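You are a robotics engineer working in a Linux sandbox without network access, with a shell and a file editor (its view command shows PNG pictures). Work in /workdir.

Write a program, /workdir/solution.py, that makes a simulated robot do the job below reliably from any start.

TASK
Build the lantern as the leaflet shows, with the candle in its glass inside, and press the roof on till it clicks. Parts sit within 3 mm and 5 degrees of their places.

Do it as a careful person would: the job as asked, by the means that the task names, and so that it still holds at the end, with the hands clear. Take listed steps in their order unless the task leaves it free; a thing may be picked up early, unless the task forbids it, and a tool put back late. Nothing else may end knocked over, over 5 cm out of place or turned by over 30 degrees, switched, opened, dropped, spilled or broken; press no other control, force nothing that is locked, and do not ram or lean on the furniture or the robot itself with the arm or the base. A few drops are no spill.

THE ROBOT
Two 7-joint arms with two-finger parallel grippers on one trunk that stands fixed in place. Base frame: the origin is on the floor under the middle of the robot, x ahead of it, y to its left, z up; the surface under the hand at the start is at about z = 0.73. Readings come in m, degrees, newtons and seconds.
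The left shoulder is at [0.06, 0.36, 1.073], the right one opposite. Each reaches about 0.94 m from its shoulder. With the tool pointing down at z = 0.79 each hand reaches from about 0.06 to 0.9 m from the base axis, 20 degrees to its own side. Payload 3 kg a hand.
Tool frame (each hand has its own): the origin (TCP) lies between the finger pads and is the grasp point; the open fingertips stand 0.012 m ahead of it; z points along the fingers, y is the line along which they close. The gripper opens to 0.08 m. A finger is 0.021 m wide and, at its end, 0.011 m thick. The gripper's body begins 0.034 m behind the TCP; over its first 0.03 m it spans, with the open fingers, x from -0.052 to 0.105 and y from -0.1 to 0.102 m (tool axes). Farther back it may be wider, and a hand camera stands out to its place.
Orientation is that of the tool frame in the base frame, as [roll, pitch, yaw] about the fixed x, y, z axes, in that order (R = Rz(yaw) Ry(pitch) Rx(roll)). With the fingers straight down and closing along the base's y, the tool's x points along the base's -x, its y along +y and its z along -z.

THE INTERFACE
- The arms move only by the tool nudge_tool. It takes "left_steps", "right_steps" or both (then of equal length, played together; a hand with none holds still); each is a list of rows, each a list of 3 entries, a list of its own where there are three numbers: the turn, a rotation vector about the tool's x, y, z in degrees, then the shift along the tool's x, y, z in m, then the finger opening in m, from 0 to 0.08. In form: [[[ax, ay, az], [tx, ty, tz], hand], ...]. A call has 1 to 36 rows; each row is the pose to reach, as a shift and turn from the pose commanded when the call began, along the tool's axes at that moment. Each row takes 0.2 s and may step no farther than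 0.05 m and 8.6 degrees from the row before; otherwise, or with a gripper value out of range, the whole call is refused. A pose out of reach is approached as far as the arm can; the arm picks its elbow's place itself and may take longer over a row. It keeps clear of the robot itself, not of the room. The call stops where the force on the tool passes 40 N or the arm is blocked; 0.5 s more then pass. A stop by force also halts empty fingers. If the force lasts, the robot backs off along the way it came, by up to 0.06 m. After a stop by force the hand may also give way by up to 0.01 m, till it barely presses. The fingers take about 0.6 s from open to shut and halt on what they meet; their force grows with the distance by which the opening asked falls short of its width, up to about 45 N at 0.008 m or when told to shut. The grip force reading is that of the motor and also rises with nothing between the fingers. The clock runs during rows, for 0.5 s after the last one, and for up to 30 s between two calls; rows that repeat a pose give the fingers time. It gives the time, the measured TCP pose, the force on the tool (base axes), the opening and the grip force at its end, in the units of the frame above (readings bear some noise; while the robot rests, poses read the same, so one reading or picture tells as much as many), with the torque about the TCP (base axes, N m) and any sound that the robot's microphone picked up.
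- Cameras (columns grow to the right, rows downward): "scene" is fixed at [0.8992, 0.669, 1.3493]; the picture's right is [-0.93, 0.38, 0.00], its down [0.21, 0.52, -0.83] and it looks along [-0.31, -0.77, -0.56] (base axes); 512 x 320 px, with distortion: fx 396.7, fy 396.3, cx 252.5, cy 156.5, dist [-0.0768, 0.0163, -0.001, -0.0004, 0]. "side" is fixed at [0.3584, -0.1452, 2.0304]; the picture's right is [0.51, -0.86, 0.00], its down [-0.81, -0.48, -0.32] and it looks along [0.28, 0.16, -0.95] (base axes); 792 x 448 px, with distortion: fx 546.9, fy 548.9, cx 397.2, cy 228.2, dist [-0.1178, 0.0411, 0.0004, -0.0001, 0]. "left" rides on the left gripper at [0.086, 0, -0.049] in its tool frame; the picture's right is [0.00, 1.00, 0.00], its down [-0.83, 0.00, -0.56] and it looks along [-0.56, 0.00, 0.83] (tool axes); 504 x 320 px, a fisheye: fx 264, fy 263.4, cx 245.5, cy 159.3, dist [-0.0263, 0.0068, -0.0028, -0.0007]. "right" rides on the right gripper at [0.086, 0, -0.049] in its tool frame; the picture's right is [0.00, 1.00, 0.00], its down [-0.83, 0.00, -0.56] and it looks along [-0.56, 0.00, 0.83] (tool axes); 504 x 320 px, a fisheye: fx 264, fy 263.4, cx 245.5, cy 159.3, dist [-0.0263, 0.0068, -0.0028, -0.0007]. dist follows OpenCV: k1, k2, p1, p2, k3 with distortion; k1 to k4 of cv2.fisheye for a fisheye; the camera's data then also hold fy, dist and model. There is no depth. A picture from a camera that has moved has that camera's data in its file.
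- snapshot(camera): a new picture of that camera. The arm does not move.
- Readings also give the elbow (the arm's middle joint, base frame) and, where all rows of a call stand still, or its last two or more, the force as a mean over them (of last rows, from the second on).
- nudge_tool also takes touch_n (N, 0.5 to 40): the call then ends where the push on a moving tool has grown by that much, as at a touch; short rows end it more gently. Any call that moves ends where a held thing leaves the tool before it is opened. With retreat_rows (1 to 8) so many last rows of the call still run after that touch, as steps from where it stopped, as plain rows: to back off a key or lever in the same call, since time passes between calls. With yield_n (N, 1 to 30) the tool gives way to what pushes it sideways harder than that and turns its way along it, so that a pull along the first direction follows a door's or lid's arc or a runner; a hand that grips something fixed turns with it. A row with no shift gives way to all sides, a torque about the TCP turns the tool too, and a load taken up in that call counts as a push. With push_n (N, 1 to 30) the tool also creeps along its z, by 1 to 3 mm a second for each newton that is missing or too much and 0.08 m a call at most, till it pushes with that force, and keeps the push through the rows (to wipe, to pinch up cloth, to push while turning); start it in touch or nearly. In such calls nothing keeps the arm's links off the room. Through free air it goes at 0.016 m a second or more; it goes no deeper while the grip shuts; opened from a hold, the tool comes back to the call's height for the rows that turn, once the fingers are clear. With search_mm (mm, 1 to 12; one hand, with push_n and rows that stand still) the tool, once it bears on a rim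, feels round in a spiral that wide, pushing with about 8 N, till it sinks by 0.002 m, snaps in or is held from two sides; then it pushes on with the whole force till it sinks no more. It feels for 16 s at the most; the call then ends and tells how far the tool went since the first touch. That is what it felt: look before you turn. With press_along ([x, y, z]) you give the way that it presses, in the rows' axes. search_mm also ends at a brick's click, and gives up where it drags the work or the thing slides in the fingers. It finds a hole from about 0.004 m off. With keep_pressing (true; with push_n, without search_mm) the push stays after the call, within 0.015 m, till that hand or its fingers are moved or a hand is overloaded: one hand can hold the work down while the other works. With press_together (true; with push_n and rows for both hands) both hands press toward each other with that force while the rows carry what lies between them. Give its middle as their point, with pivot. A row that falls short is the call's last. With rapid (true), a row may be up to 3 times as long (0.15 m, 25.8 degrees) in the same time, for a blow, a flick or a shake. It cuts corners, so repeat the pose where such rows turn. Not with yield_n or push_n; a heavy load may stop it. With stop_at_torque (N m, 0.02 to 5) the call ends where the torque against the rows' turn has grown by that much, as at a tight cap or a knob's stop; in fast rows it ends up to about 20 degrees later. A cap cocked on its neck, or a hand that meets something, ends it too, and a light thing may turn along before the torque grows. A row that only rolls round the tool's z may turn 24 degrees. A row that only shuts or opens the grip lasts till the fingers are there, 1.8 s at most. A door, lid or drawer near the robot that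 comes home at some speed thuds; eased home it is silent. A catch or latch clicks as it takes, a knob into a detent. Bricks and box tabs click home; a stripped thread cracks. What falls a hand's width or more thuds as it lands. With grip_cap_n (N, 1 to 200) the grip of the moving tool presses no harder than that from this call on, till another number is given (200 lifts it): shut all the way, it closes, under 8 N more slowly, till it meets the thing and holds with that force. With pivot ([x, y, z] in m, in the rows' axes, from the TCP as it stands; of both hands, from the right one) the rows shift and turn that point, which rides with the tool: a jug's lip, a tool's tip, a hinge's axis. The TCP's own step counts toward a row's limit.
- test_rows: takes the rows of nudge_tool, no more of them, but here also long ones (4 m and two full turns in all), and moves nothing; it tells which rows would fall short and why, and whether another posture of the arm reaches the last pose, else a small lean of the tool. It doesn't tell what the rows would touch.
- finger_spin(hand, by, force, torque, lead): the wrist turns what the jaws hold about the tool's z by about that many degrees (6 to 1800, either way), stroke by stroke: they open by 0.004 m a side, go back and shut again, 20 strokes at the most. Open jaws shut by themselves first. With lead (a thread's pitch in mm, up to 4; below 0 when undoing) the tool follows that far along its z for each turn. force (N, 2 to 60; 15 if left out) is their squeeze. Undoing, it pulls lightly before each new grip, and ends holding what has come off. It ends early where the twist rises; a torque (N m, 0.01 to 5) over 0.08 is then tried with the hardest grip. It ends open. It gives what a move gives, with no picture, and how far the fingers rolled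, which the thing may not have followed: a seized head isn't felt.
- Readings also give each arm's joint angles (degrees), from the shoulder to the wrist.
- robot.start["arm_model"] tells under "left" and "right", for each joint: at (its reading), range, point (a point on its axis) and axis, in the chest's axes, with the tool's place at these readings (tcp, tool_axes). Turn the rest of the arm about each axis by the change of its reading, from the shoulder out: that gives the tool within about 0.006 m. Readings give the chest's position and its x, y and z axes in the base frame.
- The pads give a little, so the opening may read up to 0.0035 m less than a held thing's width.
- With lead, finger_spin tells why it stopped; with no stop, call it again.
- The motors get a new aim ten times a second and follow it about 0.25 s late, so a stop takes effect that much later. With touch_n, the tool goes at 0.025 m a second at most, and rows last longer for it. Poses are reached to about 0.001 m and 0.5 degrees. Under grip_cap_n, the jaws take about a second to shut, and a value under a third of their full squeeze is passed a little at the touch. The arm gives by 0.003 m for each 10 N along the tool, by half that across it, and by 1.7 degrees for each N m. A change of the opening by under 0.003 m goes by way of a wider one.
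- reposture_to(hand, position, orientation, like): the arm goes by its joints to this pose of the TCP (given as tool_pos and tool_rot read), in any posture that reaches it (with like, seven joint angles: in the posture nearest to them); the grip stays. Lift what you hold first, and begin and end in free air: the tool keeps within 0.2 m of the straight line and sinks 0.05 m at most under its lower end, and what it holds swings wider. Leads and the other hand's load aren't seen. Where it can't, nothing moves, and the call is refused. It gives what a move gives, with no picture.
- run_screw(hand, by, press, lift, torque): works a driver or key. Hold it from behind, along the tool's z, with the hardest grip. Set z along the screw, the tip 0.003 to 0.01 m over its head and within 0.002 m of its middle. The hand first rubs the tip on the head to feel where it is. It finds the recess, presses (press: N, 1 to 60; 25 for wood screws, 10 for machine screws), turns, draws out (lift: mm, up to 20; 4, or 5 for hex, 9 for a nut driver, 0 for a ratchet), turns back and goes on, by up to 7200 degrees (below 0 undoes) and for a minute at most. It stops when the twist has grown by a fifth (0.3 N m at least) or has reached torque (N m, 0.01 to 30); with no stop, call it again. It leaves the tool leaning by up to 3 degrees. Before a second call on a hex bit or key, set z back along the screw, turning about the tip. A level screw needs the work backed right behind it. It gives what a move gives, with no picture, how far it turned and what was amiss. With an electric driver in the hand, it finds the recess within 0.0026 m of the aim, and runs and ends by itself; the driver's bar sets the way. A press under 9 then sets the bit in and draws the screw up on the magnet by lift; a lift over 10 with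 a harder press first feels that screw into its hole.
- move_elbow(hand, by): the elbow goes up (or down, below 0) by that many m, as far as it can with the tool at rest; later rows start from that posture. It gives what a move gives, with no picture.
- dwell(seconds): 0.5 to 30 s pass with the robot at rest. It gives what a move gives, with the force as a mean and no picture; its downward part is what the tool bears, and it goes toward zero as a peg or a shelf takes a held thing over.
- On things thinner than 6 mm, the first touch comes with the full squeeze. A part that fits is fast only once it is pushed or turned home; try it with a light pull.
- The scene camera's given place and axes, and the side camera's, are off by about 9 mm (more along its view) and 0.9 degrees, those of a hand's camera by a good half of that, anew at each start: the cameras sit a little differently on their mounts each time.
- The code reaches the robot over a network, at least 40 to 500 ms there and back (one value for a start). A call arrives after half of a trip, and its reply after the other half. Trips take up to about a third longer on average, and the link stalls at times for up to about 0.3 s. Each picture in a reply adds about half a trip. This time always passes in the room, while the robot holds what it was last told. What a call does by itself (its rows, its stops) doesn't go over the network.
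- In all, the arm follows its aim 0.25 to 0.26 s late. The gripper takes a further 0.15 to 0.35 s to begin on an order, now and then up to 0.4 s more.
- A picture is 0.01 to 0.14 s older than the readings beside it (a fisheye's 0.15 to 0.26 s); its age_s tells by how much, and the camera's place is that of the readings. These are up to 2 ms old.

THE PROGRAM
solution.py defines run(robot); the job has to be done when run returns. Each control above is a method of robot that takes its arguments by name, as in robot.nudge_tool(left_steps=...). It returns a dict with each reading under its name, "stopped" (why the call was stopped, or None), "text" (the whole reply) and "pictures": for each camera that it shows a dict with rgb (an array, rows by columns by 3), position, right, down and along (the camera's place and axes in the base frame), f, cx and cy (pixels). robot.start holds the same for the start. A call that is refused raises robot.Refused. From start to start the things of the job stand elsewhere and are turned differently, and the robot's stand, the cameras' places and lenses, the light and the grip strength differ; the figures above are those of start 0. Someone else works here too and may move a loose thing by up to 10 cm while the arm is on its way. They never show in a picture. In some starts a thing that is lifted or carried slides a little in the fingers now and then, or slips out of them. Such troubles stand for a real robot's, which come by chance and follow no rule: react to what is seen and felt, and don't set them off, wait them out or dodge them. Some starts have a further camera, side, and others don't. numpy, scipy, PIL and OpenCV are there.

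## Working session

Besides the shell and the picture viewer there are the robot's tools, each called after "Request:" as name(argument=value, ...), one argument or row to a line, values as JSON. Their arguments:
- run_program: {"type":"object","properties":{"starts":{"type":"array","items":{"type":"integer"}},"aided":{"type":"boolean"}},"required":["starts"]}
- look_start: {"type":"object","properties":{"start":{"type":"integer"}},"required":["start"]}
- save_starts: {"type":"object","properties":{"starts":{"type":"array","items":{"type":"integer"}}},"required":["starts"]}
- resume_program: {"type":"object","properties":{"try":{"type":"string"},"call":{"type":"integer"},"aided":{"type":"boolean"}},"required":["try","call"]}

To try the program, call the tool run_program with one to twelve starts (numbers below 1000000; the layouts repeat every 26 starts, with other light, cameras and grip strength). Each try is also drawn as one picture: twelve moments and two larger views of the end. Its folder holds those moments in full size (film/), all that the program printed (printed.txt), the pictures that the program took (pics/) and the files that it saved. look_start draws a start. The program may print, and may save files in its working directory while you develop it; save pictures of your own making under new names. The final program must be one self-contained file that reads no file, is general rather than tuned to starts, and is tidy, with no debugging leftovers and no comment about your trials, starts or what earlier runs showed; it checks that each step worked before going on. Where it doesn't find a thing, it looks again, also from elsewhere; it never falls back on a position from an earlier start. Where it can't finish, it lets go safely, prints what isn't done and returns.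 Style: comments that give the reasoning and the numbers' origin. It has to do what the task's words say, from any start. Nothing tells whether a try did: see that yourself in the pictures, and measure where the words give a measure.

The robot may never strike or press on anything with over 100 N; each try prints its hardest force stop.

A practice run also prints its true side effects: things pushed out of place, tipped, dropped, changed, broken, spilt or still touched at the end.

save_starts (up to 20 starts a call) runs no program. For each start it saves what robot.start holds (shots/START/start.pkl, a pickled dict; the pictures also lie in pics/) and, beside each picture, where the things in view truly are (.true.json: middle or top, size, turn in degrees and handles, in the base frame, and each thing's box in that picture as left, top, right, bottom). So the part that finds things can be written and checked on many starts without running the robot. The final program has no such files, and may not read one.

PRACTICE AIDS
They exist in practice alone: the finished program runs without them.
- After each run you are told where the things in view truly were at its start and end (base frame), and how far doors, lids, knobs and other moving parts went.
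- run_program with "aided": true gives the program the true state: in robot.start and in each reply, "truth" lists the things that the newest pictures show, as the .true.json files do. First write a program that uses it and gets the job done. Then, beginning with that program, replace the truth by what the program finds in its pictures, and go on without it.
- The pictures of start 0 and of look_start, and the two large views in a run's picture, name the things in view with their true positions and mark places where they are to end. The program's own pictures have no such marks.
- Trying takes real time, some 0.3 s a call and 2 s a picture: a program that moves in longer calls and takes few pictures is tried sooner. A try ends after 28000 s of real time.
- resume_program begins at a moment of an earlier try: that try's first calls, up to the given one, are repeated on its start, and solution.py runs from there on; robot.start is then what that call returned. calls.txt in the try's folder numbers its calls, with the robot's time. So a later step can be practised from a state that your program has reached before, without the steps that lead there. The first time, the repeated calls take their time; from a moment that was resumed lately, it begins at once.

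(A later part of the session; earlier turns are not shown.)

View /workdir/v/a.png

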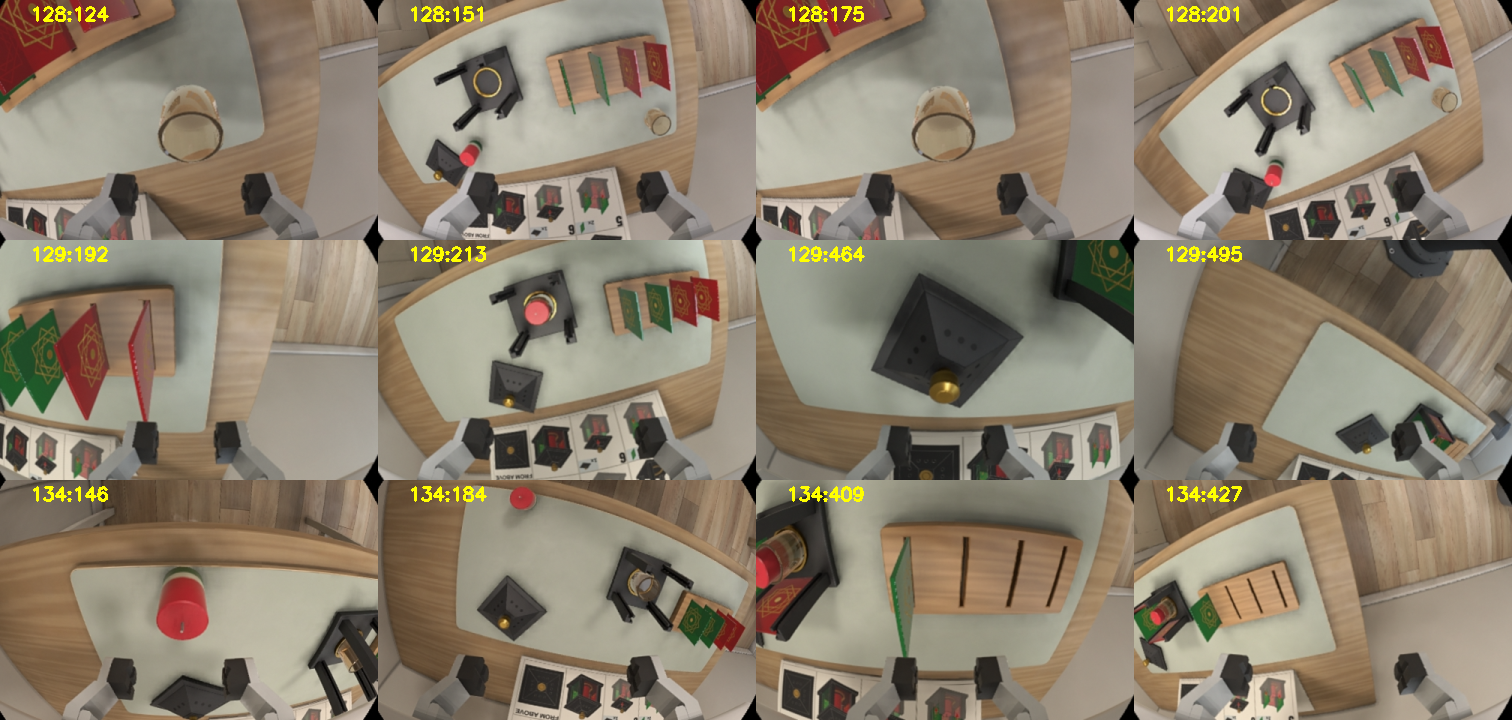

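Request:
run_program(
  starts=[136,137,138,139,140,141,142,143,144,145,146,147],
)

```text
start 136: the program ran to its end; ended at 609 s after 435 calls; force stops 0; side effects: none; picture: runs/041_start136/film.png
truly, at the start (base frame, m): amber votive glass middle [0.834, -0.022, 0.759], turned 84.0 degrees; striped votive candle middle [0.627, -0.335, 0.77], turned -144.0 degrees; lantern pane middle [0.715, 0.217, 0.783], turned 0.0 degrees; lantern pane middle [0.715, 0.117, 0.783], turned 0.0 degrees; lantern pane middle [0.715, 0.167, 0.783], turned 0.0 degrees; lantern pane middle [0.715, 0.067, 0.783], turned 0.0 degrees; lantern roof middle [0.751, -0.224, 0.77], turned 104.0 degrees; lantern frame middle [0.68, -0.07, 0.79], turned -90.0 degrees; lantern board middle [0.735, -0.07, 0.743], turned -90.0 degrees
truly, at the end (base frame, m): amber votive glass middle [0.679, -0.07, 0.771], turned -96.0 degrees; lantern pane middle [0.719, -0.07, 0.795], turned -90.0 degrees; lantern pane middle [0.68, -0.109, 0.795], turned 0.0 degrees; lantern pane middle [0.641, -0.07, 0.795], turned -90.0 degrees; lantern pane middle [0.68, -0.032, 0.795], turned 0.0 degrees; lantern roof middle [0.68, -0.07, 0.865], turned 90.0 degrees; lantern frame middle [0.68, -0.07, 0.79], turned -90.0 degrees
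The lantern is built and its roof has clicked on.

start 137: the program ran to its end; ended at 580 s after 413 calls; force stops 0; side effects: none; picture: runs/041_start137/film.png
truly, at the start (base frame, m): amber votive glass middle [0.651, -0.226, 0.759], turned 146.0 degrees; striped votive candle middle [0.778, -0.196, 0.77], turned 135.0 degrees; lantern pane middle [0.715, 0.317, 0.783], turned 0.0 degrees; lantern pane middle [0.715, 0.217, 0.783], turned 0.0 degrees; lantern pane middle [0.715, 0.267, 0.783], turned 0.0 degrees; lantern pane middle [0.715, 0.167, 0.783], turned 0.0 degrees; lantern roof middle [0.837, 0.002, 0.77], turned -9.0 degrees; lantern frame middle [0.68, 0.03, 0.79], turned -90.0 degrees; lantern board middle [0.735, 0.03, 0.743], turned -90.0 degrees
truly, at the end (base frame, m): amber votive glass middle [0.679, 0.03, 0.771], turned 146.0 degrees; striped votive candle middle [0.678, 0.03, 0.787], turned 135.0 degrees; lantern pane middle [0.719, 0.03, 0.795], turned -90.0 degrees; lantern pane middle [0.68, -0.01, 0.795], turned 0.0 degrees; lantern pane middle [0.64, 0.03, 0.795], turned -90.0 degrees; lantern pane middle [0.68, 0.068, 0.795], turned 0.0 degrees; lantern roof middle [0.68, 0.03, 0.865], turned 0.0 degrees; lantern frame middle [0.68, 0.03, 0.79], turned -90.0 degrees; lantern board middle [0.735, 0.03, 0.743], turned -90.0 degrees
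The lantern is built and its roof has clicked on.

start 138: the program ran to its end; ended at 628 s after 450 calls; force stops 0; side effects: none; picture: runs/041_start138/film.png
truly, at the start (base frame, m): amber votive glass middle [0.682, -0.337, 0.759], turned -70.0 degrees; striped votive candle middle [0.865, -0.047, 0.77], turned -113.0 degrees; lantern pane middle [0.715, 0.267, 0.783], turned 0.0 degrees; lantern pane middle [0.715, 0.167, 0.783], turned 0.0 degrees; lantern pane middle [0.715, 0.217, 0.783], turned 0.0 degrees; lantern pane middle [0.715, 0.117, 0.783], turned 0.0 degrees; lantern roof middle [0.839, -0.204, 0.77], turned -89.0 degrees; lantern frame middle [0.68, -0.02, 0.79], turned -90.0 degrees; lantern board middle [0.735, -0.02, 0.743], turned -90.0 degrees
truly, at the end (base frame, m): amber votive glass middle [0.68, -0.02, 0.771], turned -72.0 degrees; striped votive candle middle [0.68, -0.02, 0.787], turned -47.0 degrees; lantern pane middle [0.72, -0.019, 0.795], turned -90.0 degrees; lantern pane middle [0.681, -0.059, 0.795], turned 0.0 degrees; lantern pane middle [0.641, -0.02, 0.795], turned -90.0 degrees; lantern pane middle [0.68, 0.019, 0.795], turned 0.0 degrees; lantern roof middle [0.68, -0.02, 0.865], turned -90.0 degrees; lantern frame middle [0.68, -0.02, 0.79], turned -90.0 degrees
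The lantern is built and its roof has clicked on.

start 139: the program ran to its end; ended at 677 s after 456 calls; force stops 0; side effects: none; picture: runs/041_start139/film.png
truly, at the start (base frame, m): amber votive glass middle [0.85, -0.037, 0.759], turned -53.0 degrees; striped votive candle middle [0.595, -0.253, 0.77], turned -7.0 degrees; lantern pane middle [0.715, 0.217, 0.783], turned 0.0 degrees; lantern pane middle [0.715, 0.117, 0.783], turned 0.0 degrees; lantern pane middle [0.715, 0.167, 0.783], turned 0.0 degrees; lantern pane middle [0.715, 0.067, 0.783], turned 0.0 degrees; lantern roof middle [0.754, -0.302, 0.77], turned -112.0 degrees; lantern frame middle [0.68, -0.07, 0.79], turned -90.0 degrees; lantern board middle [0.735, -0.07, 0.743], turned -90.0 degrees
truly, at the end (base frame, m): amber votive glass middle [0.68, -0.07, 0.771], turned -10.0 degrees; striped votive candle middle [0.68, -0.069, 0.787], turned -9.0 degrees; lantern pane middle [0.641, -0.07, 0.795], turned -91.0 degrees; lantern pane middle [0.678, -0.109, 0.795], turned 0.0 degrees; lantern pane middle [0.718, -0.07, 0.795], turned -90.0 degrees; lantern pane middle [0.68, -0.031, 0.795], turned -1.0 degrees; lantern roof middle [0.679, -0.071, 0.865], turned -90.0 degrees; lantern frame middle [0.679, -0.071, 0.79], turned -91.0 degrees; lantern board middle [0.735, -0.07, 0.743], turned -90.0 degrees
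The lantern is built and its roof has clicked on.

start 140: the program ran to its end; ended at 537 s after 384 calls; force stops 0; side effects: none; picture: runs/041_start140/film.png
truly, at the start (base frame, m): amber votive glass middle [0.769, -0.098, 0.759], turned 176.0 degrees; striped votive candle middle [0.617, -0.246, 0.77], turned 70.0 degrees; lantern pane middle [0.715, 0.267, 0.783], turned 0.0 degrees; lantern pane middle [0.715, 0.167, 0.783], turned 0.0 degrees; lantern pane middle [0.715, 0.217, 0.783], turned 0.0 degrees; lantern pane middle [0.715, 0.117, 0.783], turned 0.0 degrees; lantern roof middle [0.826, -0.261, 0.77], turned -125.0 degrees; lantern frame middle [0.68, -0.02, 0.79], turned -90.0 degrees; lantern board middle [0.735, -0.02, 0.743], turned -90.0 degrees
truly, at the end (base frame, m): amber votive glass middle [0.68, -0.02, 0.771], turned -167.0 degrees; striped votive candle middle [0.68, -0.02, 0.787], turned 70.0 degrees; lantern pane middle [0.719, -0.02, 0.795], turned -90.0 degrees; lantern pane middle [0.68, -0.06, 0.795], turned 0.0 degrees; lantern pane middle [0.642, -0.02, 0.795], turned -90.0 degrees; lantern pane middle [0.679, 0.018, 0.795], turned 0.0 degrees; lantern roof middle [0.68, -0.02, 0.865], turned -90.0 degrees; lantern frame middle [0.68, -0.02, 0.79], turned -90.0 degrees
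The lantern is built and its roof has clicked on.

start 141: the program ran to its end; ended at 646 s after 424 calls; force stops 0; side effects: none; picture: runs/041_start141/film.png
truly, at the start (base frame, m): amber votive glass middle [0.597, -0.224, 0.759], turned 49.0 degrees; striped votive candle middle [0.817, -0.076, 0.77], turned 99.0 degrees; lantern pane middle [0.715, 0.267, 0.783], turned 0.0 degrees; lantern pane middle [0.715, 0.167, 0.783], turned 0.0 degrees; lantern pane middle [0.715, 0.217, 0.783], turned 0.0 degrees; lantern pane middle [0.715, 0.117, 0.783], turned 0.0 degrees; lantern roof middle [0.766, -0.249, 0.77], turned 68.0 degrees; lantern frame middle [0.68, -0.02, 0.79], turned -90.0 degrees; lantern board middle [0.735, -0.02, 0.743], turned -90.0 degrees
truly, at the end (base frame, m): amber votive glass middle [0.68, -0.019, 0.771], turned 49.0 degrees; striped votive candle middle [0.68, -0.02, 0.787], turned 79.0 degrees; lantern pane middle [0.719, -0.02, 0.795], turned -90.0 degrees; lantern pane middle [0.68, -0.059, 0.795], turned 0.0 degrees; lantern pane middle [0.641, -0.02, 0.795], turned -90.0 degrees; lantern pane middle [0.681, 0.02, 0.795], turned 0.0 degrees; lantern roof middle [0.68, -0.02, 0.865], turned 90.0 degrees; lantern frame middle [0.68, -0.02, 0.79], turned -90.0 degrees
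The lantern is built and its roof has clicked on.

start 142: the program ran to its end; ended at 659 s after 474 calls; force stops 0; side effects: none; picture: runs/041_start142/film.png
truly, at the start (base frame, m): amber votive glass middle [0.695, -0.131, 0.759], turned 139.0 degrees; striped votive candle middle [0.801, -0.089, 0.77], turned -134.0 degrees; lantern pane middle [0.715, 0.267, 0.783], turned 0.0 degrees; lantern pane middle [0.715, 0.167, 0.783], turned 0.0 degrees; lantern pane middle [0.715, 0.217, 0.783], turned 0.0 degrees; lantern pane middle [0.715, 0.117, 0.783], turned 0.0 degrees; lantern roof middle [0.803, -0.266, 0.77], turned -110.0 degrees; lantern frame middle [0.68, -0.02, 0.79], turned -90.0 degrees; lantern board middle [0.735, -0.02, 0.743], turned -90.0 degrees
truly, at the end (base frame, m): amber votive glass middle [0.68, -0.02, 0.771], turned 64.0 degrees; striped votive candle middle [0.681, -0.02, 0.787], turned -146.0 degrees; lantern pane middle [0.719, -0.02, 0.795], turned -90.0 degrees; lantern pane middle [0.681, -0.06, 0.795], turned 0.0 degrees; lantern pane middle [0.641, -0.021, 0.795], turned -90.0 degrees; lantern pane middle [0.679, 0.019, 0.795], turned 0.0 degrees; lantern roof middle [0.68, -0.02, 0.865], turned -89.0 degrees; lantern frame middle [0.68, -0.02, 0.79], turned -90.0 degrees
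Looking again: the glass is no longer where it was
The lantern is built and its roof has clicked on.

start 143: the program ran to its end; ended at 697 s after 470 calls; force stops 0; side effects: none; picture: runs/041_start143/film.png
truly, at the start (base frame, m): amber votive glass middle [0.634, -0.218, 0.759], turned 18.0 degrees; striped votive candle middle [0.592, -0.028, 0.77], turned -121.0 degrees; lantern pane middle [0.715, 0.317, 0.783], turned 0.0 degrees; lantern pane middle [0.715, 0.217, 0.783], turned 0.0 degrees; lantern pane middle [0.715, 0.267, 0.783], turned 0.0 degrees; lantern pane middle [0.715, 0.167, 0.783], turned 0.0 degrees; lantern roof middle [0.778, -0.254, 0.77], turned -91.0 degrees; lantern frame middle [0.68, 0.03, 0.79], turned -90.0 degrees; lantern board middle [0.735, 0.03, 0.743], turned -90.0 degrees
truly, at the end (base frame, m): amber votive glass middle [0.68, 0.03, 0.771], turned 18.0 degrees; striped votive candle middle [0.68, 0.029, 0.787], turned 37.0 degrees; lantern pane middle [0.718, 0.03, 0.795], turned -90.0 degrees; lantern pane middle [0.68, -0.01, 0.795], turned 0.0 degrees; lantern pane middle [0.641, 0.029, 0.795], turned -90.0 degrees; lantern pane middle [0.68, 0.069, 0.795], turned 0.0 degrees; lantern roof middle [0.68, 0.03, 0.865], turned -90.0 degrees; lantern frame middle [0.68, 0.03, 0.79], turned -90.0 degrees; lantern board middle [0.735, 0.03, 0.743], turned -90.0 degrees
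The lantern is built and its roof has clicked on.

start 144: the program ran to its end; ended at 592 s after 403 calls; force stops 0; side effects: none; picture: runs/041_start144/film.png
truly, at the start (base frame, m): amber votive glass middle [0.613, -0.382, 0.759], turned 53.0 degrees; striped votive candle middle [0.841, -0.229, 0.77], turned 109.0 degrees; lantern pane middle [0.715, 0.217, 0.783], turned 0.0 degrees; lantern pane middle [0.715, 0.117, 0.783], turned 0.0 degrees; lantern pane middle [0.715, 0.167, 0.783], turned 0.0 degrees; lantern pane middle [0.715, 0.067, 0.783], turned 0.0 degrees; lantern roof middle [0.802, -0.344, 0.77], turned -147.0 degrees; lantern frame middle [0.68, -0.07, 0.79], turned -90.0 degrees; lantern board middle [0.735, -0.07, 0.743], turned -90.0 degrees
truly, at the end (base frame, m): amber votive glass middle [0.681, -0.07, 0.771], turned 53.0 degrees; striped votive candle middle [0.68, -0.07, 0.787], turned 110.0 degrees; lantern pane middle [0.641, -0.07, 0.795], turned -90.0 degrees; lantern pane middle [0.681, -0.11, 0.795], turned 0.0 degrees; lantern pane middle [0.719, -0.07, 0.795], turned -90.0 degrees; lantern pane middle [0.681, -0.031, 0.795], turned 0.0 degrees; lantern roof middle [0.68, -0.07, 0.865], turned 180.0 degrees; lantern frame middle [0.68, -0.07, 0.79], turned -90.0 degrees; lantern board middle [0.735, -0.07, 0.743], turned -90.0 degrees
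The lantern is built and its roof has clicked on.

start 145: the program ran to its end; ended at 609 s after 410 calls; force stops 0; side effects: none; picture: runs/041_start145/film.png
truly, at the start (base frame, m): amber votive glass middle [0.681, -0.246, 0.759], turned -45.0 degrees; striped votive candle middle [0.649, -0.358, 0.77], turned -43.0 degrees; lantern pane middle [0.715, 0.217, 0.783], turned 0.0 degrees; lantern pane middle [0.715, 0.117, 0.783], turned 0.0 degrees; lantern pane middle [0.715, 0.167, 0.783], turned 0.0 degrees; lantern pane middle [0.715, 0.067, 0.783], turned 0.0 degrees; lantern roof middle [0.839, -0.311, 0.77], turned -92.0 degrees; lantern frame middle [0.68, -0.07, 0.79], turned -90.0 degrees
truly, at the end (base frame, m): amber votive glass middle [0.679, -0.069, 0.771], turned -44.0 degrees; striped votive candle middle [0.68, -0.07, 0.787], turned -43.0 degrees; lantern pane middle [0.718, -0.07, 0.795], turned -90.0 degrees; lantern pane middle [0.68, -0.109, 0.795], turned 0.0 degrees; lantern pane middle [0.641, -0.07, 0.795], turned -90.0 degrees; lantern pane middle [0.68, -0.031, 0.795], turned 0.0 degrees; lantern roof middle [0.68, -0.07, 0.865], turned -90.0 degrees; lantern frame middle [0.68, -0.07, 0.79], turned -90.0 degrees
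The lantern is built and its roof has clicked on.

start 146: the program ran to its end; ended at 682 s after 437 calls; force stops 0; side effects: none; picture: runs/041_start146/film.png
truly, at the start (base frame, m): amber votive glass middle [0.784, 0.066, 0.759], turned -173.0 degrees; striped votive candle middle [0.748, -0.136, 0.77], turned -110.0 degrees; lantern pane middle [0.715, 0.267, 0.783], turned 0.0 degrees; lantern pane middle [0.715, 0.167, 0.783], turned 0.0 degrees; lantern pane middle [0.715, 0.217, 0.783], turned 0.0 degrees; lantern pane middle [0.715, 0.117, 0.783], turned 0.0 degrees; lantern roof middle [0.824, -0.258, 0.77], turned 9.0 degrees; lantern frame middle [0.68, -0.02, 0.79], turned -90.0 degrees; lantern board middle [0.735, -0.02, 0.743], turned -90.0 degrees
truly, at the end (base frame, m): amber votive glass middle [0.679, -0.02, 0.771], turned -85.0 degrees; lantern pane middle [0.718, -0.019, 0.795], turned -89.0 degrees; lantern pane middle [0.679, -0.059, 0.795], turned 1.0 degrees; lantern pane middle [0.64, -0.021, 0.795], turned -89.0 degrees; lantern pane middle [0.678, 0.019, 0.795], turned 0.0 degrees; lantern roof middle [0.679, -0.02, 0.865], turned 1.0 degrees; lantern frame middle [0.679, -0.02, 0.79], turned -89.0 degrees
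The lantern is built and its roof has clicked on.

start 147: the program ran to its end; ended at 544 s after 392 calls; force stops 0; side effects: none; picture: runs/041_start147/film.png
truly, at the start (base frame, m): amber votive glass middle [0.812, -0.258, 0.759], turned -131.0 degrees; striped votive candle middle [0.659, -0.305, 0.77], turned 141.0 degrees; lantern pane middle [0.715, 0.267, 0.783], turned 0.0 degrees; lantern pane middle [0.715, 0.167, 0.783], turned 0.0 degrees; lantern pane middle [0.715, 0.217, 0.783], turned 0.0 degrees; lantern pane middle [0.715, 0.117, 0.783], turned 0.0 degrees; lantern roof middle [0.819, -0.087, 0.77], turned 174.0 degrees; lantern frame middle [0.68, -0.02, 0.79], turned -90.0 degrees; lantern board middle [0.735, -0.02, 0.743], turned -90.0 degrees; lantern leaflet middle [1.023, -0.068, 0.863], turned -91.0 degrees
truly, at the end (base frame, m): amber votive glass middle [0.68, -0.021, 0.771], turned -132.0 degrees; striped votive candle middle [0.679, -0.02, 0.787], turned 140.0 degrees; lantern pane middle [0.719, -0.02, 0.795], turned -90.0 degrees; lantern pane middle [0.679, -0.059, 0.795], turned 0.0 degrees; lantern pane middle [0.641, -0.021, 0.795], turned -90.0 degrees; lantern pane middle [0.679, 0.018, 0.795], turned 0.0 degrees; lantern roof middle [0.68, -0.02, 0.865], turned -179.0 degrees; lantern frame middle [0.68, -0.02, 0.79], turned -90.0 degrees
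The lantern is built and its roof has clicked on.
```

```bash
cd /workdir; cmp solution.py runs/041_start147/solution.py && cmp solution.py runs/039_start112/solution.py && echo same; grep -nE "open\(|pickle|truth|_STATE|import " solution.py; grep -n "print(" solution.py; python - <<'EOF'
import cv2,glob,numpy as np
def pick(s,ks):
    L=sorted(glob.glob(f'runs/041_start{s}/pics/*.png')); return [cv2.resize(cv2.imread(L[k]),None,fx=1.1,fy=1.1,interpolation=cv2.INTER_CUBIC) for k in ks]
cv2.imwrite('v/a.png',np.vstack([np.hstack(pick(s,[-6,-2])) for s in (136,146)]))
EOF
```

```text
same
13:import collections
14:import itertools
15:import math
17:import cv2
18:import numpy as np
19:from scipy.ndimage import gaussian_filter1d, map_coordinates
20:from scipy.spatial import ConvexHull, cKDTree
21:from scipy.spatial.distance import cdist
22:from scipy.spatial.transform import Rotation
1420:                print("Looking again:", reason)
1432:                print("While standing down:", reason)
1440:    print("Not in place: " + ", ".join(missing) if missing else "The lantern is built and its roof has clicked on.")
```

View /workdir/v/a.png

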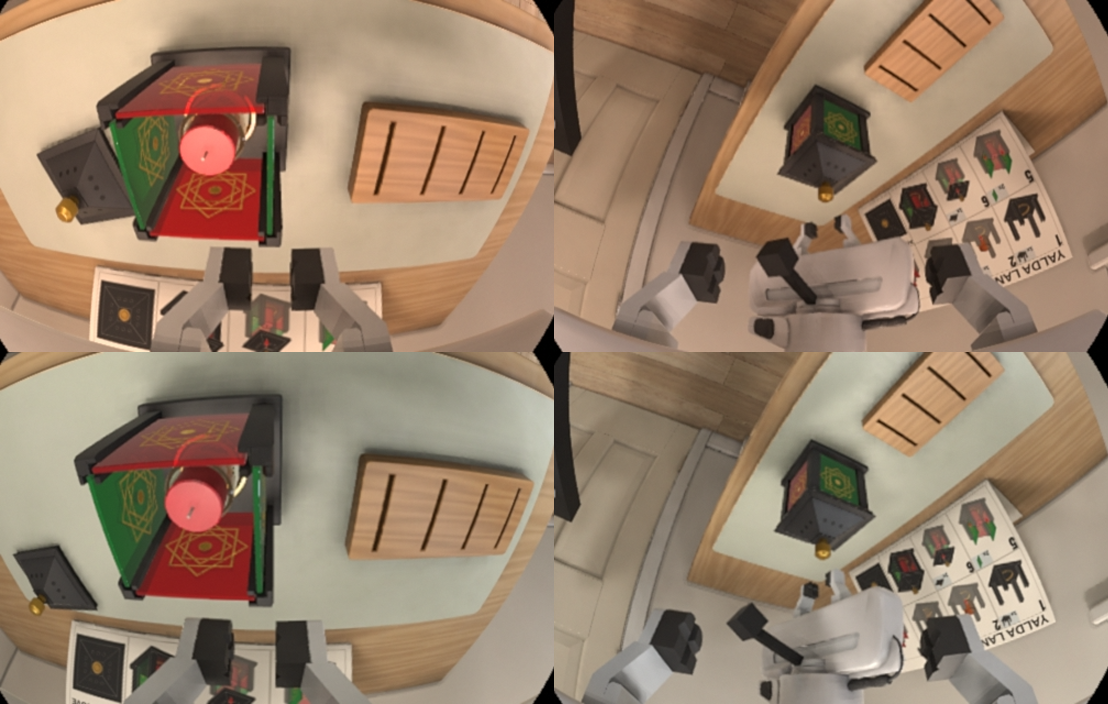

